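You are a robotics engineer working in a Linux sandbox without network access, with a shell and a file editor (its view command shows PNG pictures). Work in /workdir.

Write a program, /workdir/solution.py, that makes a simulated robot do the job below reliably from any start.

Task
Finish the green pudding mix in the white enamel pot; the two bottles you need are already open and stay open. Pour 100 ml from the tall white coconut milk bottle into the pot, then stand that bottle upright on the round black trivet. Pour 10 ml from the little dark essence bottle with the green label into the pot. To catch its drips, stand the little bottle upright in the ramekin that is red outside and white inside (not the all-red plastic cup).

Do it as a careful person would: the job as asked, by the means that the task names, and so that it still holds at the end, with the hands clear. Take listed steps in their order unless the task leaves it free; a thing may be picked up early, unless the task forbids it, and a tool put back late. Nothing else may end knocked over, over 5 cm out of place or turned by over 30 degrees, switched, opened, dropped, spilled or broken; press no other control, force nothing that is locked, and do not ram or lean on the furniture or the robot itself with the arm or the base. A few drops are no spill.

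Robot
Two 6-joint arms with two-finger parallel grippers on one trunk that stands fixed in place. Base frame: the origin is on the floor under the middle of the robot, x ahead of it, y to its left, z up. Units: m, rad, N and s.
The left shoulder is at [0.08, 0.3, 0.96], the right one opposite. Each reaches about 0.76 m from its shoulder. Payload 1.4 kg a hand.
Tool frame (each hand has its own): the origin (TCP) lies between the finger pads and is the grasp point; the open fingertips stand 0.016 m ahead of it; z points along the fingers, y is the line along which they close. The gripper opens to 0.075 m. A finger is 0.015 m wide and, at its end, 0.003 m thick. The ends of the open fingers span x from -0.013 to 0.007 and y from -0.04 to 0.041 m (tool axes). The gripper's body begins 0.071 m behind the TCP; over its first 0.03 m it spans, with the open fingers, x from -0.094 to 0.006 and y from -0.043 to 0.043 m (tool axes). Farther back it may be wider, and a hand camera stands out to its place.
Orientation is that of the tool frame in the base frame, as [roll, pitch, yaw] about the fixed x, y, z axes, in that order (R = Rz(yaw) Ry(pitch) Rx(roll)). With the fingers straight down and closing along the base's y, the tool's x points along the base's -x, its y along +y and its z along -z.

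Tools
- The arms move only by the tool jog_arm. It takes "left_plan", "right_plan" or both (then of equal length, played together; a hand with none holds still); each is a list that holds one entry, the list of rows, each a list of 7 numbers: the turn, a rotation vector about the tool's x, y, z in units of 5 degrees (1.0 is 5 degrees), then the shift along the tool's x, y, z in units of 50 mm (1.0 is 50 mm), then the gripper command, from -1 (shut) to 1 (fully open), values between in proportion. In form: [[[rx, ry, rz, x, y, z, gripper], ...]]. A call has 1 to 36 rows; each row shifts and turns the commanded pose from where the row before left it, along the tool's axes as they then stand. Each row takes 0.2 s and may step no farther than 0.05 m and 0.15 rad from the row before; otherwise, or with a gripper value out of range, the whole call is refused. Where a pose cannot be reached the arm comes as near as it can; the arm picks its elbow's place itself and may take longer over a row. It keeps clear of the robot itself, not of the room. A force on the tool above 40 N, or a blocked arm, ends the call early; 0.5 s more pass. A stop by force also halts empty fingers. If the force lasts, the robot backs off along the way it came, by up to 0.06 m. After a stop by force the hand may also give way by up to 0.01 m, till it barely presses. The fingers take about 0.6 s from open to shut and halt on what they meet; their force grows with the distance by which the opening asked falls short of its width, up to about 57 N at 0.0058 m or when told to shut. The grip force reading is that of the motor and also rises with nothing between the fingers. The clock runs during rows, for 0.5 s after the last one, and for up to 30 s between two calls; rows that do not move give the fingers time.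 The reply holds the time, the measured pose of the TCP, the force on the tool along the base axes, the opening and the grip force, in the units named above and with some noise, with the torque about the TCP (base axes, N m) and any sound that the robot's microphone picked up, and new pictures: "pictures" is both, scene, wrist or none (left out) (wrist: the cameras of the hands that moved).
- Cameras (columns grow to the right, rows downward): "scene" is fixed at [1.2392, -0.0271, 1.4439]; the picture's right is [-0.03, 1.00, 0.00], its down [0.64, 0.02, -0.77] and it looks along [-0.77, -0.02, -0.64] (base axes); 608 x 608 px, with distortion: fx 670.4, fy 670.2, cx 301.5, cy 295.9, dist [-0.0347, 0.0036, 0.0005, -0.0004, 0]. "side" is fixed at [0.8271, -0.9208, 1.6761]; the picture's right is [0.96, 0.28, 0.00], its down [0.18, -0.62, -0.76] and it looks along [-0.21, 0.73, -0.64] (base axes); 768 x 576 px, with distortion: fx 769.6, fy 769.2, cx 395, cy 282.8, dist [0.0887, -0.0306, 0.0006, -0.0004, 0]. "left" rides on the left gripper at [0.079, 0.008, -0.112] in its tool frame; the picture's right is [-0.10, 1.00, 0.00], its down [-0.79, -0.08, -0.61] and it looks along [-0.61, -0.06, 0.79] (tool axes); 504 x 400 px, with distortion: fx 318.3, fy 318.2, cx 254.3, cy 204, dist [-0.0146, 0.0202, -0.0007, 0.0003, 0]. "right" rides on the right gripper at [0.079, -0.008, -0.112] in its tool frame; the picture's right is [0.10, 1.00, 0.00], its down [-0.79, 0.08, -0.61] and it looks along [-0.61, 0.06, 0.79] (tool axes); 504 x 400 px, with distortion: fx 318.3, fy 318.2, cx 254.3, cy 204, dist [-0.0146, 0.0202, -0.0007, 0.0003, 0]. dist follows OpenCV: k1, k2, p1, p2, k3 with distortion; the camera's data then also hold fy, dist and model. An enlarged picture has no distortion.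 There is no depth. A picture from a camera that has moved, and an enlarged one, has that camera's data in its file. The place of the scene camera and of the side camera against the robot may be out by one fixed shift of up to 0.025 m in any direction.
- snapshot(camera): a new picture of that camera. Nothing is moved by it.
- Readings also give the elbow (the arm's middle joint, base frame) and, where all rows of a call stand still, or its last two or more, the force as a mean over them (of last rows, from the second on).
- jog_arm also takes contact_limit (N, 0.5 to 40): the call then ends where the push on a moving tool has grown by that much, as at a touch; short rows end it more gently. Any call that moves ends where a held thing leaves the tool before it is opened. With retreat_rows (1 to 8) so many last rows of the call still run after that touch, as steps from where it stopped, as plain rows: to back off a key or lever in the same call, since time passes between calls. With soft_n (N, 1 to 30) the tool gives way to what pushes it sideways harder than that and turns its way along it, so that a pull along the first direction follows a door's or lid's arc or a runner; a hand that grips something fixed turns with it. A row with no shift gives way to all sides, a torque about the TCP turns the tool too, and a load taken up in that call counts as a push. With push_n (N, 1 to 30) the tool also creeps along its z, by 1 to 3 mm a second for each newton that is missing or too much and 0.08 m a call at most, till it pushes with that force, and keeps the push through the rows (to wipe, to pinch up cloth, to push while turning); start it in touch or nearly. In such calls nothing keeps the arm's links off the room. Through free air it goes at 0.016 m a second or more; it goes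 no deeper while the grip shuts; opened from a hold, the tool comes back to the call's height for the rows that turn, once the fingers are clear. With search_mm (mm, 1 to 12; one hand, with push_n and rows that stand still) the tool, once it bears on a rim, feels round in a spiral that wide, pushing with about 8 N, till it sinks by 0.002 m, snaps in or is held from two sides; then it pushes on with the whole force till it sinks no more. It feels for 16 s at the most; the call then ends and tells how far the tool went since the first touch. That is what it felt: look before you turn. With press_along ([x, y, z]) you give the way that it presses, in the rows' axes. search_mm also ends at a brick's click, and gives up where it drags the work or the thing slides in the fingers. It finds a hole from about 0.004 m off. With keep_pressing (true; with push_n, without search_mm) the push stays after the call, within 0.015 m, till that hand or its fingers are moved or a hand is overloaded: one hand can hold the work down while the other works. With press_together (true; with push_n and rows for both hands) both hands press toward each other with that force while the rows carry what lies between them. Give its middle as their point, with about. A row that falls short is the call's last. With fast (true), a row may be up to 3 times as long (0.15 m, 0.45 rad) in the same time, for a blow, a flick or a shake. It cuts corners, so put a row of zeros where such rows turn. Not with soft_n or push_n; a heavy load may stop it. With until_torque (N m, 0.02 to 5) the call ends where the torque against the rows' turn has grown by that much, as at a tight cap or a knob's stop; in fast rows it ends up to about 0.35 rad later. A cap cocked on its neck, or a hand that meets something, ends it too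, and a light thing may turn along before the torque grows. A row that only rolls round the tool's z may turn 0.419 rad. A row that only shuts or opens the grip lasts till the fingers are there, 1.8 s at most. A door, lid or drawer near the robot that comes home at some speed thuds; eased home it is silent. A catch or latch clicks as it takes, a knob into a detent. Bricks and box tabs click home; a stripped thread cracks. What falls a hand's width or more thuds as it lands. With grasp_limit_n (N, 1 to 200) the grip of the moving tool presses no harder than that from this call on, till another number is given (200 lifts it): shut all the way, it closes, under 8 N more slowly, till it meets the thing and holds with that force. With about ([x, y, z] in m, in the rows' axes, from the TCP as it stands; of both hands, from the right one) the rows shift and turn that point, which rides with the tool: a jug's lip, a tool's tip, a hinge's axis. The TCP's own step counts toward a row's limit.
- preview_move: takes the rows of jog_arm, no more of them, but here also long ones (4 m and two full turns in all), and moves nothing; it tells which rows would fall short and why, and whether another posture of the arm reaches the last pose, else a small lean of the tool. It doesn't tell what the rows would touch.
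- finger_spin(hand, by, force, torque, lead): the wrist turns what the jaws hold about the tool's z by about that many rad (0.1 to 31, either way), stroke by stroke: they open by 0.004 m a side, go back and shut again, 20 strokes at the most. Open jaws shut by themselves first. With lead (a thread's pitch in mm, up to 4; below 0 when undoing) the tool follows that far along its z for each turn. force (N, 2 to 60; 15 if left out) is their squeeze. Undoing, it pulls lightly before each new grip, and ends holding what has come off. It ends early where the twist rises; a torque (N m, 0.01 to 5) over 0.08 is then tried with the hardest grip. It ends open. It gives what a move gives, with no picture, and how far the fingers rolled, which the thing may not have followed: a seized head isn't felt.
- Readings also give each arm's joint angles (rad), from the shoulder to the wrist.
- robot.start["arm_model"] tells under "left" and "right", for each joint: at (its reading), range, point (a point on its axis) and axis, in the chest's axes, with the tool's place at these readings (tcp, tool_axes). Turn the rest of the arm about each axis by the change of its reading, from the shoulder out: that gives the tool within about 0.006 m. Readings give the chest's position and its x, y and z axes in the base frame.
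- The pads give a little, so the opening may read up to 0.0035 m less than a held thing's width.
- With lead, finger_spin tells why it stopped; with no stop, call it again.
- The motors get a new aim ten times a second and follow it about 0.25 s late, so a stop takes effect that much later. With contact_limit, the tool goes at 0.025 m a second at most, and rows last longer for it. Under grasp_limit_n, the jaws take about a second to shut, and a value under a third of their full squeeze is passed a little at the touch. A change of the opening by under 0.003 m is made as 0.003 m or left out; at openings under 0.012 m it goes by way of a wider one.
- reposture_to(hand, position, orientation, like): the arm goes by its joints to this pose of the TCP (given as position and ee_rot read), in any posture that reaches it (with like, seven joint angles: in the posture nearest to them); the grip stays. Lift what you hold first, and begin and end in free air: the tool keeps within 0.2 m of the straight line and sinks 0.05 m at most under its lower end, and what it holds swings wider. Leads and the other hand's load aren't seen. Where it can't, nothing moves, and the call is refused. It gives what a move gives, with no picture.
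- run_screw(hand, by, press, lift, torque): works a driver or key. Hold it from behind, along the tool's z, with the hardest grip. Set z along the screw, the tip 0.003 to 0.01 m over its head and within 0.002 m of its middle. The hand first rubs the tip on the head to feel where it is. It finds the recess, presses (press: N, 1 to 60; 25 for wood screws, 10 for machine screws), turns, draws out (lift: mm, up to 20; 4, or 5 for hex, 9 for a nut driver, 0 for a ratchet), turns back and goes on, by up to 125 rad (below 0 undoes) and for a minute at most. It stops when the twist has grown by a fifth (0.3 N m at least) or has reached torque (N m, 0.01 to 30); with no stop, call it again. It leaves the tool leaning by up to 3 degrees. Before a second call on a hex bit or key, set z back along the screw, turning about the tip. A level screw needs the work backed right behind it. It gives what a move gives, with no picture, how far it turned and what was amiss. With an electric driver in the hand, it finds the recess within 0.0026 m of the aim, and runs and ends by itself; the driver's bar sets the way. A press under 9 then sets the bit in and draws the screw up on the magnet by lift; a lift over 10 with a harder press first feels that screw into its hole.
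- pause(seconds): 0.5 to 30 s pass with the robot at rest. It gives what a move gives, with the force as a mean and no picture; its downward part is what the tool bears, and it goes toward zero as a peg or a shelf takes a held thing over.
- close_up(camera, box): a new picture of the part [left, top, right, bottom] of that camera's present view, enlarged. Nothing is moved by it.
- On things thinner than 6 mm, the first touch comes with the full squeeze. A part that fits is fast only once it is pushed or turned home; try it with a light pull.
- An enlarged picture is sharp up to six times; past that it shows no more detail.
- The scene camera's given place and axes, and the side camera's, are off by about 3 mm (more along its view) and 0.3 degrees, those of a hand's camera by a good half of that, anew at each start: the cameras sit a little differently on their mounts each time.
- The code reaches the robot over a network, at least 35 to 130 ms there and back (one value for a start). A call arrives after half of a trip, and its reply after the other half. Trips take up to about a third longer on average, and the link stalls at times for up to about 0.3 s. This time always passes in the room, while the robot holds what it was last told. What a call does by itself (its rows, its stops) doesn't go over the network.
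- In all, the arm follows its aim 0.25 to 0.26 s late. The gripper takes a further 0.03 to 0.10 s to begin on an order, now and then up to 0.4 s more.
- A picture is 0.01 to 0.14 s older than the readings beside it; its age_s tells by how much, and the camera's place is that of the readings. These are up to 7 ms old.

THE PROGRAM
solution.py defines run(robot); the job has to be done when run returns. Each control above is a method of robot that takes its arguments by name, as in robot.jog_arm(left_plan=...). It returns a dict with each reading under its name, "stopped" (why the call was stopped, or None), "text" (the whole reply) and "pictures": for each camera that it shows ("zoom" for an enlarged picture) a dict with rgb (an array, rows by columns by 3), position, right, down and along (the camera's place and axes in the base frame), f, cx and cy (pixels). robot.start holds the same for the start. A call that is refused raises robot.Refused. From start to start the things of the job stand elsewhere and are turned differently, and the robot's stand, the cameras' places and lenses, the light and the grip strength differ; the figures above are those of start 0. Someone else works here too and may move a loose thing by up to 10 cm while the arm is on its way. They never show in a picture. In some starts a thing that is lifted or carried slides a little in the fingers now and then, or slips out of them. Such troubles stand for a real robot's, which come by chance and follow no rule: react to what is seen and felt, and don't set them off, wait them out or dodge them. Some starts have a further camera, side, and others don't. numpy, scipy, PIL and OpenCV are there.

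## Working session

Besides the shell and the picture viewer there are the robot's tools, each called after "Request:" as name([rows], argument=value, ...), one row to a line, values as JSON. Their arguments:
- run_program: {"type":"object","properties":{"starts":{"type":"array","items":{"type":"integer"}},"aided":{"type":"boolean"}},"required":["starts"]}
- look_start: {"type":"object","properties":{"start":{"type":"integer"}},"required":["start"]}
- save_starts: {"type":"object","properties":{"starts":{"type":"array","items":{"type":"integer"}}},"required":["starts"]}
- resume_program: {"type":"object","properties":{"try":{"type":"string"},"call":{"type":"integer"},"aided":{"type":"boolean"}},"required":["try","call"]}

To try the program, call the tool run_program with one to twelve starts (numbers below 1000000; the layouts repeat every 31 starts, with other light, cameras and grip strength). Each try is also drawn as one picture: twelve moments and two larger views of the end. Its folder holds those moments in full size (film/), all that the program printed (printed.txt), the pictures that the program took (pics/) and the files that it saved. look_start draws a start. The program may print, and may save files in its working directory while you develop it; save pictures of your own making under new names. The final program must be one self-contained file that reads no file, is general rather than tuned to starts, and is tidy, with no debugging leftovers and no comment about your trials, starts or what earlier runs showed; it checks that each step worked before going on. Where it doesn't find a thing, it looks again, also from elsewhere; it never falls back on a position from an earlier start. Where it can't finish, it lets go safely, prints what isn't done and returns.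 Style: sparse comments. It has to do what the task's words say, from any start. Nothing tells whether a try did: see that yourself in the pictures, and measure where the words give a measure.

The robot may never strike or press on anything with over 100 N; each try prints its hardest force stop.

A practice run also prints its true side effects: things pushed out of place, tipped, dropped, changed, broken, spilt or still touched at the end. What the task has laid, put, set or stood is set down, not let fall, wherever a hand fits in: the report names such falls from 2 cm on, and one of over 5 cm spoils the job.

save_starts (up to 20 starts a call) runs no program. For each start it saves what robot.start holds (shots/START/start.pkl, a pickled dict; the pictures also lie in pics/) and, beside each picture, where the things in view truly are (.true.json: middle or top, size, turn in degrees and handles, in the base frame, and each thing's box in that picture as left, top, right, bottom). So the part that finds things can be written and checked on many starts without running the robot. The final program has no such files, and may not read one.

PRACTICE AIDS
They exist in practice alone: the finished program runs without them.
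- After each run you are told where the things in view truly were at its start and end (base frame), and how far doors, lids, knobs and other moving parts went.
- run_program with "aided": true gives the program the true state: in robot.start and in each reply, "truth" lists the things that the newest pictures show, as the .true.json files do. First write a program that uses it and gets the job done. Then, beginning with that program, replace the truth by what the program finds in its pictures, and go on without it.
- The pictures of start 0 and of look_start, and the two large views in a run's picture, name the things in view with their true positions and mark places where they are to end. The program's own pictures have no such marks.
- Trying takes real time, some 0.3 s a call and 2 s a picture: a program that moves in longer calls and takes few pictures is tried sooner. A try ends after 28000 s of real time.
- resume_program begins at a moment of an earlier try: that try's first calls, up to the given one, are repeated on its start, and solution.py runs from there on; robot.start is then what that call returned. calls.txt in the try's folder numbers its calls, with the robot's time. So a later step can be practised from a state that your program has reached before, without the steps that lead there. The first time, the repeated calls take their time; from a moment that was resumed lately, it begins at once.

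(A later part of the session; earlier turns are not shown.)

```bash
cd /workdir && wc -l src/* dev/*.py && cat src/a_kin.py src/c_arm.py
```

```text
  122 src/a_kin.py
  224 src/b_see.py
  165 src/c_arm.py
  155 src/d_room.py
  111 src/e_plan.py
   92 src/f_gauge.py
  318 src/g_job.py
   19 dev/cal.py
   27 dev/cal2.py
   14 dev/e2.py
   36 dev/e3.py
   35 dev/e4.py
   46 dev/e5.py
   12 dev/e6.py
   32 dev/e7.py
   26 dev/e8.py
   68 dev/exp_base.py
   28 dev/fake.py
   17 dev/kin.py
   15 dev/mont.py
   16 dev/plot.py
   18 dev/sum.py
   38 dev/t.py
   37 dev/u.py
   33 dev/v.py
   13 dev/w.py
   83 dev/wrap.py
   56 dev/x_settle.py
 1856 total
from collections import namedtuple

import cv2
import numpy as np
from scipy import ndimage, optimize
from scipy.spatial.transform import Rotation

UP = np.array([0.0, 0.0, 1.0])
TABLE = 0.76
rad = np.radians
norm = np.linalg.norm


class Trouble(Exception):
    """A step did not work."""


class Upset(Trouble):
    """Something broke off an arm's move; the step can be taken up again."""

    def __init__(self, arm, reason):
        super().__init__(reason)
        self.arm = arm


def unit(v):
    v = np.asarray(v, float)
    return v / norm(v, axis=-1, keepdims=True)


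def ramp(value, low, high):
    return np.clip((value - low) / (high - low), 0, 1)


def bearing(v):
    return np.arctan2(v[..., 1], v[..., 0])


def level(heading):
    return np.stack([np.cos(heading), np.sin(heading), 0 * heading], -1)


def turn(vector):
    return Rotation.from_rotvec(vector).as_matrix()


def turn_of(matrix):
    return Rotation.from_matrix(matrix).as_rotvec()


def tool_axes(heading, dip, roll=0.0):
    """Fingers along a compass heading, dipped below level, rolled about themselves."""
    angles = np.stack(np.broadcast_arrays(heading, np.pi / 2 + dip, roll), -1)
    return Rotation.from_euler("ZYZ", angles.reshape(-1, 3)).as_matrix().reshape(angles.shape + (3,))


class Kinematics:
    """Closed-form model of one arm, with its lengths taken from the robot's arm_model."""

    LEAST_BEND = 0.255  # a straighter elbow wobbles

    def __init__(self, model, chest):
        self.used = [i for i, a in enumerate(model["axis"]) if norm(a) > 0.5]
        at = np.array(model["at"])[self.used]
        points = np.array(model["point"])[self.used] + chest
        axes = unit(np.array(model["axis"])[self.used])
        self.low, self.high = np.array(model["range"])[self.used].T
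        self.rest = np.array([0, 0, 0, 0, np.pi / 2, 0])
        R, t = np.eye(3), np.zeros(3)
        P, A = [], []
        for point, axis, change in zip(points, axes, self.rest - at):
            P.append(R @ point + t)
            A.append(R @ axis)
            r = turn(axis * change)
            t, R = t + R @ (point - r @ point), R @ r
        tcp = R @ (np.array(model["tcp"]) + chest) + t
        self.sign = np.sign([A[0][2], 1, 1, 1, A[4][0], A[5][2]])
        self.base = np.array([P[0][0], P[0][1], P[1][2]])
        self.inset = P[1][0] - P[0][0]
        self.upper = P[2][2] - P[1][2]
        self.fore = norm(P[3] - P[2])
        self.bend = np.arctan2(P[2][0] - P[3][0], P[3][2] - P[2][2])
        self.link = P[4][2] - P[3][2]
        self.hand = np.array([tcp[0] - P[5][0], 0.0, tcp[2] - P[4][2]])

    def chain(self, q):
        """Shoulder, elbow, pitch joint, wrist, TCP and the tool's axes for joint angles [..., 6]."""
        a = (np.asarray(q, float) - self.rest) * self.sign
        flat = a.reshape(-1, 6)
        out = level(flat[:, 0])
        pitch = np.cumsum(flat[:, 1:4], 1)
        joints = [self.base + self.inset * out]
        for length, angle in zip((self.upper, self.fore, self.link), (pitch - [0, self.bend, 0]).T):
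            joints.append(joints[-1] + length * (np.sin(angle)[:, None] * out + np.cos(angle)[:, None] * UP))
        R = (Rotation.from_euler("ZYX", np.c_[flat[:, 0], pitch[:, 2], flat[:, 4]])
             * Rotation.from_euler("Z", flat[:, 5:6])).as_matrix()
        joints.append(joints[-1] + R @ self.hand)
        return np.stack(joints, 1).reshape(a.shape[:-1] + (5, 3)), R.reshape(a.shape[:-1] + (3, 3))

    def pose(self, q):
        joints, R = self.chain(q)
        return joints[..., 4, :], R

    def solve(self, p, R):
        """Joint angles for tool poses, and how far (rad) they stay from limits and from full stretch."""
        w = p - R @ self.hand - self.base
        yaw = bearing(w)
        c, s = np.cos(yaw), np.sin(yaw)
        ahead = c[..., None] * R[..., 0, :] + s[..., None] * R[..., 1, :]
        aside = c[..., None] * R[..., 1, :] - s[..., None] * R[..., 0, :]
        pitch = np.arctan2(ahead[..., 2], R[..., 2, 2]) % (2 * np.pi)
        swing = -np.arcsin(np.clip(aside[..., 2], -1, 1))
        roll = np.arctan2(aside[..., 0], aside[..., 1])
        x = np.hypot(w[..., 0], w[..., 1]) - self.inset - self.link * np.sin(pitch)
        z = w[..., 2] - self.link * np.cos(pitch)
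        cosine = (x * x + z * z - self.upper ** 2 - self.fore ** 2) / (2 * self.upper * self.fore)
        elbow = np.arccos(np.clip(cosine, -1, 1))
        shoulder = np.arctan2(x, z) - np.arctan2(self.fore * np.sin(elbow), self.upper + self.fore * np.cos(elbow))
        q = np.stack([yaw, shoulder, elbow + self.bend, pitch - shoulder - elbow - self.bend, swing, roll], -1)
        q = q * self.sign + self.rest
        room = np.minimum(q - self.low, self.high - q).min(-1)
        return q, np.minimum(room, elbow - self.LEAST_BEND + np.minimum(1 - cosine, 0))


class Grip(namedtuple("Grip", "shape dip height ahead")):
    """A bottle in the fingers: their dip when it stands, and where their line meets its axis."""

    @property
    def axis(self):
        return -np.array([np.cos(self.dip), 0, np.sin(self.dip)])

    def point(self, height):
        """A point of the bottle's axis, in the tool frame."""
        return UP * self.ahead + np.multiply.outer(height - self.height, self.axis)

    def pose(self, foot, heading, back=0.0, up=0.0, dip=0.0):
        """The tool's pose for a bottle standing at foot, or one drawn back, raised and dipped from there."""
        R = tool_axes(heading, self.dip + dip)
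        return foot + UP * (self.height + up) - R[..., 2] * (self.ahead + back), R


class Arm:
    """Moves one soft arm along joint paths, making up for friction and for the sag under a load."""

    FRICTION = np.array([0.0025, 0.007, 0.007, 0.0055, 0.0036, 0.0036])
    STIFFNESS = np.array([80.0, 80.0, 80.0, 10.0, 10.0, 10.0])
    OPEN = 0.075
    # Balls (x, y, z, radius) that fill the hand; those of a finger count y from its pad.
    FINGER = np.array([(-0.003, 0, 0.005, 0.011), (-0.012, 0.002, -0.028, 0.02), (-0.008, 0.006, -0.062, 0.02),
                       (-0.045, 0.006, -0.058, 0.022), (-0.078, 0.006, -0.068, 0.02)])
    BODY = np.array([(-0.044, 0, -0.1, 0.055), (-0.044, 0, -0.15, 0.045), (0.04, 0, -0.115, 0.015), (0.086, 0, -0.12, 0.015)])

    def __init__(self, robot, side):
        self.robot, self.side = robot, side
        self.kin = Kinematics(robot.start["arm_model"][side], np.array(robot.start["chest position"]))
        self.bias = np.eye(3)  # turn from the tool's axes as read to the true ones
        self.droop = 0.0  # how much lower the hand truly is than read
        self.trim, self.way = np.zeros(6), np.zeros(6)
        self.opening, self.grip, self.mass = self.OPEN, None, 0.0
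        self.read(robot.start)
        self.aim = self.kin.pose(self.q)

    def read(self, reply):
        R = Rotation.from_euler("xyz", reply[self.side + "_ee_rot"]).as_matrix()
        self.q = self.kin.solve(np.array(reply[self.side + "_position"]), R)[0]
        self.width, self.time = reply[self.side + "_width"], reply["time_s"]

    def pose(self, q=None):
        p, R = self.kin.pose(self.q if q is None else q)
        return p, R @ self.bias

    def solve(self, p, R):
        return self.kin.solve(p, R @ self.bias.T)

    def held(self, q=None):
        """Foot and axis of the bottle in the hand."""
        p, R = self.pose(q)
        return p + R @ self.grip.point(0.0), R @ self.grip.axis

    def tilt(self, q=None):
        return np.arccos(self.held(q)[1][..., 2])

    def balls(self, q, grip=None):
        """Middles and radii of balls that fill the arm and the bottle in its hand."""
        joints, R = self.kin.chain(q)
        finger = self.FINGER + [0, grip.shape.radius if grip else self.OPEN / 2, 0, 0]
        hand = [self.BODY, finger, finger * [1, -1, 1, 1]]
        if grip:
            hand.append(np.c_[grip.point(grip.shape.balls[0]), grip.shape.balls[1]])
        hand = np.vstack(hand)
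        along = np.r_[np.linspace(0.4, 2, 9), 3]
        links = np.maximum(0, 1 - np.abs(along[:, None] - np.arange(5))) @ joints
        middles = joints[..., 4:, :] + hand[:, :3] @ np.swapaxes(R @ self.bias, -1, -2)
        return np.concatenate([middles, links], -2), np.r_[hand[:, 3], np.full(len(along), 0.045)]

    def sag(self, q):
        """How far each joint gives for a kilogram of bottle."""
        p, R = self.kin.pose(q + np.vstack([np.zeros(6), 1e-4 * np.eye(6)]))
        z = (p + R @ (self.grip.point(0.35 * self.grip.shape.height) if self.grip else np.zeros(3)))[:, 2]
        return -9.81 * (z[1:] - z[0]) / 1e-4 / self.STIFFNESS

    def rows_to(self, q):
        p, R = self.kin.pose(q)
        shift, spin = p - self.aim[0], turn_of(self.aim[1].T @ R)
        count = int(max(norm(shift) / 0.048, norm(spin) / 0.145)) + 1
        rows = [[*spin / count / rad(5), *shift @ self.aim[1] @ turn(spin * i / count) / count / 0.05] for i in range(count)]
        self.aim = p, R
        return rows

    def send(self, rows, **options):
        for first in range(0, len(rows), 36):
            plan = [[*map(float, row), 2 * self.opening / self.OPEN - 1] for row in rows[first:first + 36]]
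            reply = self.robot.jog_arm(**{self.side + "_plan": [plan]}, **options)
            self.read(reply)
            slipped = self.grip and self.width < self.grip.shape.radius
            if slipped:
                self.grip, self.mass = None, 0.0
            if reply["stopped"]:
                # The robot now aims at where it stopped, and has since sunk under its load.
                self.aim, self.way = self.kin.pose(self.q - 0.7 * self.mass * self.sag(self.q)), np.zeros(6)
            if slipped or reply["stopped"]:
                raise Upset(self, "the bottle slipped out of the fingers" if slipped else reply["stopped"])
        return reply

    def look(self):
        """What the hand's camera shows, with the gripper blanked out."""
        picture = self.send([[0.0] * 6], pictures="wrist")["pictures"][self.side]
        return self.mounted(View(picture))

    def mounted(self, view):
        p, R = self.pose()
        fix = R @ self.kin.pose(self.q)[1].T
        view.eye, view.axes = p + fix @ (view.eye - p), view.axes @ fix.T
        pad = self.width / 2 - 0.001
        finger = np.array([(0.008, pad, 0.018), (-0.014, pad, 0.018), (0.008, pad + 0.006, 0.018), (-0.094, pad, -0.05),
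                           (0.008, pad, -0.07), (0.008, pad + 0.028, -0.06)])
        body = np.array([(x, y, z) for x in (-0.094, 0.008) for y in (-0.06, 0.06) for z in (-0.1, -0.064)])
        for part in (finger, finger * [1, -1, 1], body):
            view.hide_hull(p + part @ R.T)
        return view

    def wait(self, seconds):
        self.send([[0.0] * 6] * max(1, round(seconds / 0.2)))

    def set_opening(self, opening):
        self.opening = opening
        self.wait(0.8)

    def follow(self, path, pace=1.0, mass=None, wait=0.2, free=True):
        """Runs along a path of joint angles, while the load changes to mass. Free: nothing is touched at its end."""
        path = np.vstack([self.q, path])
        p, R = self.kin.pose(path)
        steps = np.maximum(norm(np.diff(p, axis=0), axis=1) / 0.03, norm(np.diff(R, axis=0), axis=(1, 2)) / 0.13)
        effort = np.r_[0, np.cumsum(steps + 1e-9)]
        t = np.linspace(0, 1, int(effort[-1] / pace) + 3)[1:]
        t = t * t * (3 - 2 * t)
        goals = np.transpose([np.interp(t * effort[-1], effort, joint) for joint in path.T])
        masses = self.mass + t * (0.0 if mass is None else mass - self.mass)
        rows = []
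        for last, goal, self.mass in zip([self.q, *goals], goals, masses):
            self.way = np.clip(self.way + (goal - last) / 0.002, -1, 1)
            lead = self.FRICTION * self.way - self.mass * self.sag(goal)
            aim = np.clip(goal + lead + self.trim, self.kin.low + 0.01, self.kin.high - 0.01)
            aim += max(0, self.kin.bend + self.kin.LEAST_BEND - aim[2]) * np.array([0, -0.5, 1, -0.5, 0, 0])
            rows += self.rows_to(aim)
        self.send(rows + [[0.0] * 6] * round(wait / 0.2))
        if free:
            self.trim = np.where(np.abs(self.way) > 0.99, aim - lead - self.q, self.trim)

    def settle(self, q, tolerance):
        """Corrects what is left of a move, unless the load is such that the arm would stick and jump."""
        for _ in range(2):
            if self.mass < 0.17 and norm(self.pose(q)[0] - self.pose()[0]) > tolerance:
                self.follow(q)

    def line(self, p, R=None, tolerance=1.0, **how):
        p0, R0 = self.pose()
        t = np.linspace(0, 1, 9)[1:, None]
        path = self.solve(p0 + t * (p - p0), R0 @ turn(t * turn_of(R0.T @ (R0 if R is None else R))))[0]
        self.follow(path, **how)
        self.settle(path[-1], tolerance)

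    def weigh(self):
        """Takes what the lift has left in the trim to be the bottle's own weight."""
        sag, weight = self.sag(self.q), self.FRICTION ** -2
        more = max(-self.mass, -(weight * sag) @ self.trim / ((weight * sag) @ sag))
        self.mass, self.trim = self.mass + more, self.trim + more * sag
```

```bash
cd /workdir && cat src/g_job.py
```

```text
class Sightings:
    """A standing thing as one hand's camera sees it from several poses; these also show how the hand is truly turned."""

    def __init__(self, arm, shape, foot):
        self.arm, self.shape, self.foot, self.seen = arm, shape, foot, []
        self.mark = 0.9 * shape.height
        self.expected = foot[2] + self.mark

    def look(self, span, rise):
        arm, shape = self.arm, self.shape
        view = arm.look()
        # White edges fade against the wall, so from near by that bottle's width doesn't tell its distance.
        ranging = not (self.seen and shape is MILK)
        spread = 0.03 if ranging else 0.0005, 0.03, 0.02, 0.02 if self.seen else 0.08
        hits = shape.search(view, self.foot, (span * ranging, span, rise), spread)
        if not hits or hits[0][0] < 0.2:
            return False
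        _, foot, axis = hits[0]
        p, R = arm.pose()
        mark = foot + axis * self.mark
        ray, far = unit(mark - view.eye), norm(mark - view.eye)
        across = unit(np.cross(ray, axis))
        frame = np.array([across, np.cross(ray, across), ray])
        weights = 1 / (0.001 + far * np.array([0.006, 0.008, 0.04 if ranging else 1]))
        self.seen.append((p, arm.kin.pose(arm.q)[1], (mark - p) @ R, axis @ R, weights[:, None] * frame, frame))
        x = optimize.least_squares(self.misfit, np.r_[turn_of(arm.bias), mark], loss="soft_l1", x_scale=0.01).x
        arm.bias = turn(x[:3])
        mark = p + arm.pose()[1] @ self.seen[-1][2]
        self.foot = mark + ray * ((x[3:] - mark) @ ray) - UP * self.mark
        return True

    def misfit(self, x):
        bias, mark = turn(x[:3]), x[3:]
        errors = [x[:3] / 0.05, [(mark[2] - self.expected) / 0.012]]
        for p, R, point, axis, weighted, frame in self.seen:
            errors += [weighted @ (p + R @ bias @ point - mark), frame @ (R @ bias @ axis - UP) / [0.015, 0.06, 0.06]]
        return np.concatenate(errors)


class Cook:
    def __init__(self, robot):
        self.arms = [Arm(robot, "left"), Arm(robot, "right")]
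        self.room = Room(robot, self.arms)
        self.doses = {step.bottle: Dose(step) for step in STEPS}
        self.stood = set()

    def travel(self, arm, q, tolerance=1.0):
        skip = [arm.grip.shape] if arm.grip else []
        arm.follow(plan_travel(self.room, arm, q, skip)[1:])
        arm.settle(q, tolerance)

    def park(self, arm):
        heading = np.sign(arm.kin.base[1]) * rad(40)
        p = arm.kin.base + 0.29 * level(heading) + 0.09 * UP
        if norm(arm.pose()[0] - p) > 0.04:
            self.travel(arm, arm.solve(p, tool_axes(heading, arm.grip.dip if arm.grip else rad(45)))[0])

    def survey(self):
        for arm in self.arms:
            self.park(arm)
        self.locate(POT)
        self.room.level_cameras()
        self.room.update()

    def locate(self, shape):
        """Where a thing stands now. If it doesn't show, the arms get out of the way, and then look themselves."""
        room = self.room
        if not room.update([shape]):
            for arm in self.arms:
                self.park(arm)
            if not room.update([shape]):
                room.places.pop(shape, None)
                if not room.update([shape]) and not any(self.scan(arm, shape) for arm in self.arms if not arm.grip):
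                    raise Trouble("the %s is nowhere to be seen" % shape.name)
        return room.places[shape]

    def scan(self, arm, shape):
        """Looks over the table with a hand's camera."""
        room = self.room
        for out, dip in ((0.36, 58), (0.32, 85)):
            for heading in -np.sign(arm.kin.base[1]) * rad([15, 55]):
                self.travel(arm, arm.solve(arm.kin.base + out * level(heading) + 0.07 * UP, tool_axes(heading, rad(dip)))[0])
                hits = shape.search(arm.look(), room.MIDDLE, (0.45, 0.45, 0), (0.05, 0.05, 0.04, 0.05))
                for score, foot, _ in hits[:1]:
                    sightings = Sightings(arm, shape, np.r_[foot[:2], TABLE])
                    if score > shape.sure and room.vacant(shape, foot) and sightings.look(0.07, 0.04):
                        room.places[shape] = np.r_[sightings.foot[:2], TABLE]
                        self.park(arm)
                        return True
        self.park(arm)
        return False

    def choose(self, step):
        """The arm and the grip that suit taking, pouring and leaving the bottle best."""
        options = []
        for arm in self.arms:
            for dip in step.dips:
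                grip = Grip(step.bottle, dip, step.height, step.ahead)
                cost = abs(dip - step.dips[0]) + 2 * plan_pick(self.room, arm, grip, step)[1]
                cost += plan_place(self.room, arm, grip, self.room.places[step.holder] + UP * step.floor, step)[1]
                if cost < 6:
                    options.append((cost + plan_pour(self.room, arm, grip)[1], arm, grip))
        if not options:
            raise Trouble("no arm can get at the %s" % step.bottle.name)
        return min(options, key=lambda option: option[0])[1:]

    def pick(self, step):
        for _ in range(6):
            for shape in (step.holder, step.bottle):
                self.locate(shape)
            self.room.refine(step.bottle)
            arm, grip = self.choose(step)
            for other in self.arms:
                if other is not arm:
                    self.park(other)
            if self.grasp(arm, grip, step):
                p = arm.pose()[0]
                arm.line(p + 0.085 * (UP - 0.25 * level(bearing(p - arm.kin.base))), pace=0.3, mass=step.mass)
                arm.weigh()
                return arm
        raise Trouble("the %s could not be grasped" % step.bottle.name)

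    def grasp(self, arm, grip, step):
        """Closes in on the bottle, looking again at each stage, and shuts the fingers on it."""
        room, bottle = self.room, step.bottle
        planned, heading = room.places[bottle], plan_pick(room, arm, grip, step)[0]
        self.travel(arm, arm.solve(*grip.pose(planned, heading, *step.looks[0]))[0])
        in_sight = bottle in room.update()
        if norm(room.places[bottle] - planned) > 0.015:
            return False
        sightings = Sightings(arm, bottle, planned)
        if not sightings.look(0.06, 0.03):
            room.mistakes.setdefault(bottle, []).append((room.places.pop(bottle), 0.03))
            return False
        if not in_sight and norm((sightings.foot - planned)[:2]) > 0.03:
            room.places[bottle] = np.r_[sightings.foot[:2], planned[2]]
        room.align(bottle, sightings.foot)
        heading = plan_pick(room, arm, grip, step)[0]
        for tries, look in enumerate(step.looks[1:] + 2 * step.looks[-1:]):
            p, R = grip.pose(sightings.foot, heading, *look)
            if tries >= len(step.looks) - 1 and abs((p - arm.pose()[0]) @ R[:, 1]) < 0.002:
                break
            arm.line(p, R, 0.003, pace=0.7)
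            if not sightings.look(0.012, 0.012):
                self.back_off(arm)
                return False
        room.align(bottle, sightings.foot)
        arm.line(*grip.pose(sightings.foot, heading), 0.004, pace=0.4)
        arm.set_opening(0.0)
        if abs(arm.width + 0.002 - 2 * bottle.radius) > 0.005:
            arm.set_opening(arm.OPEN)
            self.back_off(arm)
            return False
        p, R = arm.pose()
        dip = np.arcsin(-R[2, 2])
        ahead = (sightings.foot - p) @ level(bearing(R[:, 2])) / np.cos(dip)
        arm.grip = Grip(bottle, dip, p[2] - ahead * np.sin(dip) - sightings.foot[2], ahead)
        arm.droop = sightings.foot[2] - planned[2]
        return True

    def back_off(self, arm):
        p, R = arm.pose()
        arm.line(p - 0.045 * R[:, 2], pace=0.4)
        arm.line(p - 0.08 * R[:, 2] + 0.025 * UP)

    def pour(self, arm, dose):
        room = self.room
        for _ in range(4):
            pot = self.locate(POT)
            rest, cost = plan_pour(room, arm, arm.grip)
            if cost > 3:
                raise Trouble("the pot is out of reach")
            self.travel(arm, rest, 0.012)
            if room.update([POT]) and norm(room.places[POT] - pot) < 0.01 and self.measure_out(arm, dose):
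                return
        raise Trouble("the level in the pot can't be watched")

    def roll_to(self, arm, tilt, **how):
        """Rolls the wrist alone until the bottle has this tilt, and returns the tilt that it then has."""
        path = arm.q + np.outer(np.sign(arm.q[5]) * np.linspace(0.3, 2.05, 50) - arm.q[5], np.eye(6)[5])
        q = arm.q.copy()
        q[5] = np.interp(tilt, np.maximum.accumulate(arm.tilt(path)), path[:, 5])
        arm.follow(q, **how)
        return arm.tilt()

    def measure_out(self, arm, dose):
        """Pours in short goes, each a share of what is missing, and reads the level after each has settled."""
        self.roll_to(arm, REST_TILT + rad(6))
        self.roll_to(arm, REST_TILT, free=False)
        gauge, before, mass = Gauge(self.room), dose.poured, arm.mass
        for _ in range(20):
            tilt = dose.tilt()
            try:
                tilt = self.roll_to(arm, tilt, pace=0.7, wait=dose.HOLD, mass=max(0, mass - (dose.poured - before) / 1000))
            finally:
                if arm.grip:
                    self.roll_to(arm, REST_TILT, wait=3.0, free=False)
                    amount, doubt = gauge.read()
                    legible = doubt < 0.1 * dose.step.millilitres and before + amount > dose.poured - 3
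                    if legible:
                        dose.book(tilt, before + amount, doubt)
                    elif dose.poured > dose.step.margin:
                        dose.book(tilt, dose.poured + dose.wanted(), 0.0)
                        dose.guessed = True
            if dose.done() or not legible:
                return dose.done()
        raise Trouble("no more runs out of the %s" % dose.step.bottle.name)

    def place(self, arm, step):
        room = self.room
        for _ in range(5):
            self.locate(step.holder)
            foot = room.refine(step.holder) + UP * step.floor
            heading = self.hover(arm, step, foot)
            room.update([step.holder])
            if norm((room.places[step.holder] - foot)[:2]) < 0.008 and self.set_down(arm, step, foot, heading):
                return
        raise Trouble("the %s does not go down at the %s" % (step.bottle.name, step.holder.name))

    def hover(self, arm, step, foot):
        heading, cost = plan_place(self.room, arm, arm.grip, foot, step)
        if cost > 3:
            raise Trouble("the place for the %s is out of reach" % step.bottle.name)
        self.travel(arm, arm.solve(*arm.grip.pose(foot, heading, up=0.06 + max(arm.droop, 0)))[0], 0.004)
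        return heading

    def set_down(self, arm, step, foot, heading):
        """Lowers the bottle till it stands and lets go; comes up again if it meets something too soon, or nothing."""
        grip, mass, floor = arm.grip, arm.mass, foot + UP * arm.droop

        def lower(up, **how):
            arm.line(*grip.pose(floor, heading, up=up), free=False, **how)
            return arm.held()[0][2] - floor[2]

        lower(0.015, pace=0.5)
        for up in np.arange(-0.002, -0.04, -0.007):
            high = lower(up, pace=0.12, mass=0.0)
            if high > up + 0.006:
                break
        if not up + 0.006 < high < step.leeway:
            arm.line(*grip.pose(floor, heading, up=0.07), pace=0.5, mass=mass)
            return False
        lower(high - 0.002, pace=0.5)
        self.room.places[grip.shape] = np.r_[arm.held()[0][:2], foot[2]]
        arm.grip = None
        arm.set_opening(min(arm.OPEN, 2 * grip.shape.radius + 0.016))
        self.back_off(arm)
        arm.opening = arm.OPEN
        return True

    def recover(self, arm):
        if arm.grip:
            arm.line(arm.pose()[0] + 0.08 * UP, pace=0.5)
        else:
            arm.set_opening(arm.OPEN)
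            self.back_off(arm)

    def stands(self, step):
        """Whether the bottle is seen upright at its holder."""
        room = self.room
        room.update([step.holder])
        room.find(step.bottle, [room.view(camera) for camera in room.cameras])
        return norm((room.places[step.bottle] - room.places[step.holder])[:2]) < step.holder.radius - 0.8 * step.bottle.radius

    def do(self, step):
        dose, upset = self.doses[step.bottle], None
        for _ in range(8):
            try:
                if upset:
                    arm, upset = upset.arm, None
                    self.recover(arm)
                arm = next((arm for arm in self.arms if arm.grip), None) or self.pick(step)
                if not dose.done():
                    self.pour(arm, dose)
                self.place(arm, step)
                self.park(arm)
            except Upset as error:
                upset = error
                continue
            if self.stands(step):
                self.stood.add(step.bottle)
                return
        raise Trouble(upset or "the %s does not stay at the %s" % (step.bottle.name, step.holder.name))

    def let_go(self):
        """Stands a bottle that is still in a hand back where it came from, and clears the hands away."""
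        for arm in self.arms:
            for step in STEPS:
                if arm.grip and arm.grip.shape is step.bottle:
                    foot = self.room.places[step.bottle]
                    self.set_down(arm, step, foot, self.hover(arm, step, foot))
            self.park(arm)

    def undone(self):
        for step in STEPS:
            dose = self.doses[step.bottle]
            if abs(dose.poured - step.millilitres) > 0.1 * step.millilitres or dose.guessed:
                yield "about %.0f ml were poured from the %s, for %d" % (dose.poured, step.bottle.name, step.millilitres)
            if step.bottle not in self.stood:
                yield "the %s is not seen standing at the %s" % (step.bottle.name, step.holder.name)


def run(robot):
    cook = Cook(robot)
    try:
        cook.survey()
        for step in STEPS:
            cook.do(step)
    except (Trouble, robot.Refused) as trouble:
        print("Stopped:", trouble)
        try:
            cook.let_go()
        except (Trouble, robot.Refused) as trouble:
            print("Could not clear the hands:", trouble)
    for line in cook.undone():
        print("Not done:", line)
```

```bash
cd /workdir && cat src/b_see.py src/d_room.py
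```

```text
def blur(image, sigma):
    return cv2.GaussianBlur(image, (0, 0), sigma)


class View:
    """One picture, freed of distortion, with the place and axes of its camera."""

    def __init__(self, picture, shift=0.0, shrink=1.0):
        rgb = np.asarray(picture["rgb"], np.float32)
        self.focal = np.array([picture["f"], picture.get("fy", picture["f"])], float)
        self.middle = np.array([picture["cx"], picture["cy"]], float)
        if "dist" in picture:
            K = np.array([[self.focal[0], 0, self.middle[0]], [0, self.focal[1], self.middle[1]], [0, 0, 1]])
            maps = cv2.initUndistortRectifyMap(K, np.array(picture["dist"], float), None, K, rgb.shape[1::-1], cv2.CV_32FC1)
            rgb = cv2.remap(rgb, *maps, cv2.INTER_CUBIC, borderMode=cv2.BORDER_REPLICATE).clip(0, 255)
        if shrink < 1:
            rgb = cv2.resize(rgb, None, fx=shrink, fy=shrink, interpolation=cv2.INTER_AREA)
            self.focal, self.middle = self.focal * shrink, (self.middle + 0.5) * shrink - 0.5
        self.rgb, self.size = rgb, np.array(rgb.shape[1::-1])
        self.log = blur(np.log(rgb + 15), 0.7)
        self.eye = np.array(picture["position"], float) + shift
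        self.axes = np.array([picture["right"], picture["down"], picture["along"]], float)
        self.free = np.ones(rgb.shape[:2], np.uint8)
        self.cache = {}

    def project(self, points):
        d = (points - self.eye) @ self.axes.T
        return self.middle + self.focal * d[..., :2] / np.maximum(d[..., 2:], 1e-3)

    def scale(self, point):
        """Pixels to the metre at a point."""
        return self.focal[0] / max((point - self.eye) @ self.axes[2], 0.02)

    def hide_balls(self, middles, radii):
        for middle, radius in zip(middles, radii):
            if (middle - self.eye) @ self.axes[2] > 2 * radius:
                cv2.circle(self.free, self.project(middle).astype(int).tolist(), int(radius * self.scale(middle)), 0, -1)

    def hide_hull(self, points):
        cv2.fillConvexPoly(self.free, cv2.convexHull(self.project(points).astype(np.int32)), 0)

    def pick(self, image, uv):
        u, v = np.moveaxis(np.clip(uv + 0.5, 0, self.size - 1).astype(int), -1, 0)
        return image[v, u]

    def shows(self, uv, unhidden=True):
        return ((uv > 1) & (uv < self.size - 2)).all(-1) & (self.pick(self.free, uv) >= unhidden)

    @staticmethod
    def sample(image, uv):
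        at = [uv[..., 1], uv[..., 0]]
        return np.stack([ndimage.map_coordinates(image[..., i], at, order=1, mode="nearest") for i in range(3)], -1)

    def edges(self, sigma):
        """Cosine and sine of twice the edge direction, fading out on faint edges."""
        if sigma not in self.cache:
            gx, gy = (cv2.Sobel(self.log, cv2.CV_32F, *order, scale=1 / 8) for order in ((1, 0), (0, 1)))
            xx, yy, xy = (gx * gx).mean(2), (gy * gy).mean(2), (gx * gy).mean(2)
            self.cache[sigma] = blur(np.dstack([xx - yy, 2 * xy]) / (xx + yy + 0.04 ** 2)[..., None], sigma)
        return self.cache[sigma]

    def colours(self):
        """How far each pixel is of each colour that the things are known by."""
        if "colours" not in self.cache:
            rgb = blur(self.rgb, 0.8) + 3
            some = rgb[(self.free > 0) | (self.free.mean() < 0.1)][::7]
            bright = some[some.min(1) >= np.percentile(some.min(1), 88)]
            rgb = rgb / np.median(bright / bright.mean(1, keepdims=True), 0)
            r, g, b = np.moveaxis(rgb / rgb.mean(2, keepdims=True), 2, 0)
            light = rgb.mean(2) / np.median(some.mean(1))
            plain = ramp(np.maximum(np.maximum(r, g), b) - np.minimum(np.minimum(r, g), b), 0.4, 0.22)
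            self.cache["colours"] = {
                "white": plain * ramp(light, 0.3, 1.2),
                "black": plain * ramp(light, 1.0, 0.6),
                "dark": ramp(light, 0.8, 0.4),
                "red": ramp(r - g, 0.5, 1.2),
                "pink": ramp(r - g, 0.15, 0.3) * ramp(b - g, -0.05, 0.03) * ramp(light, 0.5, 1.1),
                "mint": ramp(np.minimum(g - r, 1.5 * (b - r)), 0.15, 0.3) * ramp(light, 0.4, 1.0),
                "label": np.maximum(ramp(g - b, 0.15, 0.45) * ramp(g - r, -0.15, 0), ramp(light, 0.35, 0.15))}
        return self.cache["colours"]


class Shape:
    """A round thing: its outline as (radius, height) and the circles on it that show as edges.

    Paint gives colours with the spots that have them; sure is the score from which it counts as seen.
    """

    def __init__(self, name, outline, rings, paint, pitch, sure):
        self.name, self.outline, self.paint, self.pitch, self.sure = name, np.array(outline), paint, pitch, sure
        self.radius, self.height = self.outline.max(0)
        heights = np.linspace(0.6 * self.radius, self.height - 0.01, 6)
        self.balls = heights, np.interp(heights, *self.outline.T[::-1])
        rows = []
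        for (r0, z0), (r1, z1) in zip(outline, outline[1:]):
            count = round(np.hypot(r1 - r0, z1 - z0) / pitch) if z1 > z0 else 0
            for t in (np.arange(count) + 0.5) / max(count, 1):
                rows += [(r0 + t * (r1 - r0), z0 + t * (z1 - z0), (r1 - r0) / (z1 - z0), 0, side) for side in (-1, 1)]
        for r, z, slope in rings:
            around = np.linspace(0, 2 * np.pi, max(12, round(2 * np.pi * r / pitch)), endpoint=False)
            rows += [(r, z, slope, angle + 0.1, 0) for angle in around]
        self.r, self.z, self.slope, self.angle, self.side = np.array(rows).T

    @staticmethod
    def frame(view, foot, axis):
        high = ((view.eye - foot) * axis).sum(-1, keepdims=True)
        flat = view.eye - foot - high * axis
        far = norm(flat, axis=-1, keepdims=True)
        return np.stack([flat / far, np.cross(axis, flat / far), axis + 0 * flat], -2), far, high

    def contour(self, view, foot, axis=UP):
        """Pixels, normals and visibility of the edges that the thing shows in these poses."""
        frame, far, high = self.frame(view, foot, axis)
        limit = (self.r + self.slope * (high - self.z)) / far
        ring = self.side == 0
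        cos = np.where(ring, np.cos(self.angle), np.clip(limit, -1, 1))
        sin = np.where(ring, np.sin(self.angle), self.side * np.sqrt(1 - cos * cos))
        seen = np.where(ring, cos > np.minimum(limit, self.r / far), np.abs(limit) < 0.8)
        points = np.stack([self.r * cos, self.r * sin, self.z + 0 * cos], -1) @ frame + foot[..., None, :]
        along = np.stack([np.where(ring, -sin, self.slope * cos), np.where(ring, cos, self.slope * sin), ~ring + 0 * cos], -1)
        uv = view.project(points)
        normal = unit(np.cross(points - view.eye, along @ frame) @ view.axes[:2].T + 1e-12)
        return uv, normal, seen, seen & view.shows(uv)

    def edge_score(self, view, foot, axis, sigma):
        uv, n, seen, shown = self.contour(view, foot, axis)
        edges = view.pick(view.edges(sigma), uv)
        match = edges[..., 0] * (n[..., 0] ** 2 - n[..., 1] ** 2) + edges[..., 1] * 2 * n[..., 0] * n[..., 1]
        return (match * shown).sum(-1) / np.maximum(shown.sum(-1), 0.6 * seen.sum(-1))

    def paint_score(self, view, foot, axis):
        frame = self.frame(view, foot, axis)[0]
        scores = []
        for colour, spots, angles in self.paint:
            local = np.array([(r * np.cos(a), r * np.sin(a), z) for r, z in spots for a in rad(angles)])
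            uv = view.project(local @ frame + foot[..., None, :])
            scores.append(np.where(view.shows(uv), view.pick(view.colours()[colour], uv), 0.4).mean(-1))
        return np.prod(np.array(scores) + 0.02, 0) ** (1 / len(scores))

    def score(self, view, foot, axis=UP, sigma=0.8):
        return self.edge_score(view, foot, axis, sigma) * (0.2 + 0.8 * self.paint_score(view, foot, axis))

    def search(self, view, near, span, spread=(0.05, 0.05, 0.004, 1e-4), count=5):
        """The likeliest standing places as (score, foot, axis), within span (depth, side, height) of a point."""
        frame = self.frame(view, near, UP)[0]
        step = max(self.radius / 12, 2.5 / view.scale(near), max(span) / 150, (np.prod(span) / 1500) ** (1 / 3))
        lines = [step * np.arange(-round(half / step), round(half / step) + 1) for half in span]
        grid = np.stack(np.meshgrid(*lines, indexing="ij"), -1)
        feet = near + grid.reshape(-1, 3) @ frame
        rough = np.where(view.shows(view.project(feet + UP * self.height / 2), False), self.paint_score(view, feet, UP), 0)
        hopeful = np.argsort(-rough)[:5000]
        merit = np.zeros(grid.shape[:3])
        merit.flat[hopeful] = self.score(view, feet[hopeful], UP, round(0.7 * step * view.scale(near), 1))
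        peaks = np.flatnonzero((merit == ndimage.maximum_filter(merit, 5)) & (merit > 0))
        found = [self.fit(view, feet[i], spread, 1.5 * step + spread[3] * self.height / 3)
                 for i in peaks[np.argsort(-merit.flat[peaks])[:count]]]
        return sorted(((self.score(view, *pose), *pose) for pose in found), key=lambda hit: -hit[0])

    def fit(self, view, foot, spread, reach):
        """Draws a guessed place onto the edges near it; spread is its doubt in depth, side, height and lean."""
        frame = self.frame(view, foot, UP)[0]
        doubt = np.array([*spread, spread[3]])
        middle = foot + UP * self.height / 2

        def poses(x):
            leaning = unit(UP + (x * doubt)[..., 3:] @ frame[:2])
            return middle + (x * doubt)[..., :3] @ frame - leaning * self.height / 2, leaning

        x = np.zeros(5)
        for width in np.geomspace(max(2.5, reach * view.scale(middle)), 1.5, 6):
            uv, normal, _, shown = self.contour(view, *poses(x + np.vstack([np.zeros(5), 1e-3 * np.eye(5)])))
            keep = shown[0]
            if keep.sum() < 10:
                break
            uv, normal = uv[:, keep], normal[0, keep]
            steps = np.linspace(-1.5 * width, 1.5 * width, 2 * int(2 * width) + 3)
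            strip = view.sample(view.log, uv[0, :, None] + steps[:, None] * normal[:, None])
            slope = norm(np.gradient(strip, steps, axis=1), axis=2)
            peak = (slope[:, 1:-1] >= slope[:, :-2]) & (slope[:, 1:-1] > slope[:, 2:])
            merit = peak * slope[:, 1:-1] / (slope[:, 1:-1] + 0.06) * np.exp(-0.5 * (steps[1:-1] / width) ** 2)
            best, rows = merit.argmax(1), np.arange(len(merit))
            a, b, c = (slope[rows, best + i] for i in range(3))
            offset = steps[best + 1] + (steps[1] - steps[0]) * np.clip((c - a) / (2 * (2 * b - a - c) + 1e-9), -0.5, 0.5)
            jacobian = ((uv[1:] - uv[0]) * normal).sum(-1).T / 1e-3
            change = np.zeros(5)
            for _ in range(4):
                miss = (offset - jacobian @ change) / (0.5 * width)
                weight = merit[rows, best] / (1 + miss ** 2) / width ** 2
                change = np.linalg.solve(jacobian.T * weight @ jacobian + np.eye(5), jacobian.T * weight @ offset - x)
            x += change
        return poses(x)


OPEN = -50
FRONT, BACK, AROUND = range(-60, 61, 30), range(120, 241, 30), range(0, 360, 30)
MILK = Shape("milk bottle",
             [(0.034, 0.005), (0.034, 0.122), (0.029, 0.14), (0.016, 0.175), (0.016, 0.198)],
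             [(0.0335, 0.003, 0), (0.02, 0.18, -0.5), (0.0165, 0.181, 0), (0.016, 0.198, OPEN)],
             [("white", [(0.034, 0.015), (0.034, 0.06), (0.034, 0.11)], FRONT),
              ("white", [(0.029, 0.14), (0.021, 0.16)], FRONT)], 0.006, 0.42)
ESSENCE = Shape("essence bottle",
                [(0.0175, 0.004), (0.0175, 0.055), (0.01, 0.07)],
                [(0.0168, 0.001, 0), (0.0175, 0.01, 0), (0.0172, 0.0555, OPEN), (0.012, 0.0738, OPEN)],
                [("label", [(0.0175, 0.015), (0.0175, 0.032), (0.0175, 0.05)], FRONT)], 0.004, 0.3)
POT = Shape("pot",
            [(0.096, 0.008), (0.102, 0.07)],
            [(0.0955, 0.004, 0.1), (0.1068, 0.09, OPEN), (0.1032, 0.09, OPEN)],
            [("mint", [(0.03, 0.045), (0.07, 0.045)], BACK), ("white", [(0.1, 0.07)], BACK)], 0.014, 0.33)
RAMEKIN = Shape("ramekin",
                [(0.043, 0.002), (0.0435, 0.034), (0.045, 0.042)],
                [(0.0428, 0.0005, 0), (0.043, 0.046, OPEN)],
                [("red", [(0.044, 0.015), (0.044, 0.03)], FRONT), ("white", [(0.038, 0.035), (0.037, 0.025)], BACK)], 0.006, 0.36)
TRIVET = Shape("trivet",
               [(0.09, 0.01), (0.09, 0.018)],
               [(0.0895, 0.015, OPEN), (0.081, 0.015, OPEN)],
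               [("black", [(0.085, 0.017)], AROUND), ("dark", [(0.03, 0.017), (0.06, 0.017)], AROUND)], 0.012, 0.3)
MOULD = Shape("mould",
              [(0.078, 0.005), (0.097, 0.065), (0.104, 0.071)],
              [(0.102, 0.071, OPEN)],
              [("pink", [(0.09, 0.06), (0.08, 0.04)], BACK), ("pink", [(0.1, 0.069), (0.095, 0.06)], FRONT)], 0.012, 0.27)
THINGS = [POT, MILK, RAMEKIN, TRIVET, MOULD, ESSENCE]
PAIRS = [{MILK, TRIVET}, {ESSENCE, RAMEKIN}]


class Room:
    """Where the things stand, and what the cameras show of them."""

    BEAM = np.array([0.17, 0.42, 0.86])  # front, end and top of the beam that bears the arms
    MIDDLE = np.array([0.55, 0.05, TABLE])

    def __init__(self, robot, arms):
        self.robot, self.arms = robot, arms
        self.cameras = {name: View(picture) for name, picture in robot.start["pictures"].items() if name in ("scene", "side")}
        self.places, self.mistakes, self.handle = {}, {}, None

    def view(self, camera, middle=None, size=None, detail=np.inf):
        """A new picture from a fixed camera, or a close-up of so wide a field, with the arms blanked out."""
        whole = self.cameras[camera]
        if middle is None:
            picture, shrink = self.robot.snapshot(camera=camera)["pictures"][camera], 1.0
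        else:
            width = int(np.clip(size * whole.scale(middle), 60, whole.size.min()))
            corner = np.clip(whole.project(middle) - width / 2, 0, whole.size - width).astype(int).tolist()
            picture = self.robot.close_up(camera=camera, box=corner + [at + width for at in corner])["pictures"]["zoom"]
            shrink = detail * whole.focal[0] / (picture["f"] * whole.scale(middle))
        view = View(picture, whole.eye - picture["position"], shrink)
        for arm in self.arms:
            middles, radii = arm.balls(arm.q, arm.grip)
            view.hide_balls(middles, radii + 0.008)
        return view

    def align(self, shape, foot):
        """Shifts the fixed cameras, and so all that they have shown, till a thing stands where a hand has seen it."""
        by = (foot - self.places[shape]) * [1, 1, 0]
        for view in self.cameras.values():
            view.eye = view.eye + by
        self.places = {thing: at + by for thing, at in self.places.items()}

    def inspect(self, shape, foot, doubt=0.004):
        """Score and foot of a thing in the close-up of each fixed camera that has it in its field."""
        seen, middle = {}, foot + UP * shape.height / 2
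        for camera, whole in self.cameras.items():
            if whole.shows(whole.project(middle)):
                view = self.view(camera, middle, 2.6 * max(shape.radius, shape.height / 2) + 0.06, 1000 + 4 / shape.pitch)
                hits = shape.search(view, foot, (0.01 + doubt, 0.01 + doubt, 0), (0.03, 0.03, doubt, 1e-4), 3)
                if hits and hits[0][0] > 0.5 * shape.sure:
                    seen[camera] = hits[0][:2]
        return seen

    def refine(self, shape):
        """The place of a thing, made more exact by close-ups."""
        foot = self.places[shape]
        hits = [[hit] for hit in self.inspect(shape, foot).values() if hit[0] > shape.sure]
        self.places[shape] = np.r_[agree(hits, foot)[1][:2], foot[2]]
        return self.places[shape]

    def candidates(self, shape, views):
        """Places where the thing may stand, best first; one that two views agree on counts for both."""
        known = shape in self.places
        near, span = (self.places[shape], 0.15) if known else (self.MIDDLE, 0.48)
        hits = [[hit for hit in shape.search(view, near, (span, span, 0), (0.05, 0.05, 0.004 if known else 0.012, 1e-4))
                 if self.vacant(shape, hit[1])] for view in views]
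        places = []
        for _, foot, _ in sorted(sum(hits, []), key=lambda hit: -hit[0]):
            if all(norm(foot - other) > 0.02 for _, other in places):
                places.append(agree(hits, foot))
        return sorted(places, key=lambda place: -place[0])

    def vacant(self, shape, foot):
        taken = [(at, other.radius) for other, at in self.places.items() if other is not shape and {shape, other} not in PAIRS]
        return all(norm((foot - at)[:2]) > 0.8 * radius for at, radius in taken + self.mistakes.get(shape, []))

    def find(self, shape, views):
        """Confirms or corrects the place of a thing, and tells whether it was seen."""
        best = shape.sure, None
        for score, foot in self.candidates(shape, views)[:3]:
            if score < 0.55 * shape.sure or best[0] > 1.6 * shape.sure:
                break
            if best[1] is None and shape in self.places and norm((foot - self.places[shape])[:2]) < 0.008:
                return True
            if score < 2.2 * shape.sure:
                score, foot = agree([[hit] for hit in self.inspect(shape, foot).values()], foot)
            if score > best[0]:
                best = score, foot
        if best[1] is not None:
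            self.places[shape] = np.r_[best[1][:2], self.places[shape][2] if shape in self.places else TABLE]
            if shape is POT:
                self.find_handle(views)
        return best[1] is not None

    def find_handle(self, views):
        angles = rad(np.arange(0, 360, 5))
        outline = [(0.146, 0), (0.142, 9), (0.142, -9), (0.13, 17), (0.13, -17), (0.115, 20), (0.115, -20)]
        points = self.places[POT] + 0.082 * UP + np.array([r * level(angles + rad(a)) for r, a in outline])
        dark = 0.0
        for view in views:
            uv = view.project(points)
            dark = dark + np.where(view.shows(uv), view.pick(view.colours()["dark"], uv), 0.4).sum(0)
        self.handle = angles[dark.argmax()]

    def update(self, shapes=None):
        """Looks for things with the fixed cameras, by default for all that stand, and returns those seen."""
        held = [arm.grip.shape for arm in self.arms if arm.grip]
        views = [self.view(camera) for camera in self.cameras]
        return [shape for shape in shapes or THINGS if shape not in held and self.find(shape, views)]

    def level_cameras(self):
        """Takes out the cameras' offsets in height and from each other, by the pot's known size."""
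        feet = {camera: foot for camera, (score, foot) in self.inspect(POT, self.places[POT], 0.025).items() if score > POT.sure}
        if feet:
            mean = np.mean(list(feet.values()), 0)
            self.places[POT] = np.r_[mean[:2], TABLE]
            for camera, view in self.cameras.items():
                view.eye = view.eye + self.places[POT] - feet.get(camera, mean)

    def clearance(self, arm, q, grip=None, skip=()):
        """The least gap between the arm, with what it holds, and the table, the beam and the things."""
        middles, radii = arm.balls(q, grip)
        x, y, z = np.moveaxis(middles, -1, 0)
        blocks = [(np.maximum(x - self.BEAM[0], np.abs(y) - self.BEAM[1]), z - self.BEAM[2])]
        posts = [(foot, shape.radius, shape.height) for shape, foot in self.places.items() if shape not in skip]
        if POT in self.places:
            posts.append((self.places[POT], 0.107, 0.092))
        if self.handle is not None:
            posts.append((self.places[POT] + 0.115 * level(self.handle), 0.042, 0.088))
        blocks += [(np.hypot(x - foot[0], y - foot[1]) - radius, z - foot[2] - height) for foot, radius, height in posts]
        gap = z - TABLE + 0.008
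        for beside, above in blocks:
            outside = np.hypot(np.maximum(beside, 0), np.maximum(above, 0))
            gap = np.minimum(gap, outside + np.minimum(np.maximum(beside, above), 0))
        return (gap - radii).min(-1)

    def hidden_level(self, arm, q, grip):
        """The share of the cameras' view of the level in the pot that the arm would take."""
        middles, radii = arm.balls(q, grip)
        seen, whole = 0.0, 1e-9
        for view in self.cameras.values():
            points = wall(self.places[POT], view, rad(np.arange(-50, 51, 10)), np.array([0.046]))[0]
            rays = unit(view.eye - points)
            worth = view.shows(view.project(points)) * (view.scale(points[5]) * norm(rays[5, :2])) ** 2
            off = middles[..., None, :] - points
            miss = np.sqrt(np.maximum((off * off).sum(-1) - (off * rays).sum(-1) ** 2, 0)) - radii[:, None]
            seen, whole = seen + ramp(miss.min(-2), 0, 0.02) @ worth, whole + worth.sum()
        return 1 - seen / whole


def agree(hits, foot):
    """The summed score and the mean foot of each view's best hit near a foot."""
    near = [[hit for hit in some if norm(hit[1] - foot) < 0.025][:1] for some in hits]
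    scores, feet = map(np.array, zip((1e-6, foot), *(hit[:2] for hit in sum(near, []))))
    return scores.sum(), np.average(feet, 0, scores ** 2)


def wall(pot, view, angles, heights):
    """Points [height, angle] of the pot's inner wall, on the side that faces away from the camera."""
    around = level(bearing(pot - view.eye) + angles)
    return pot + (0.0928 + 0.085 * heights)[:, None, None] * around + heights[:, None, None] * UP
```

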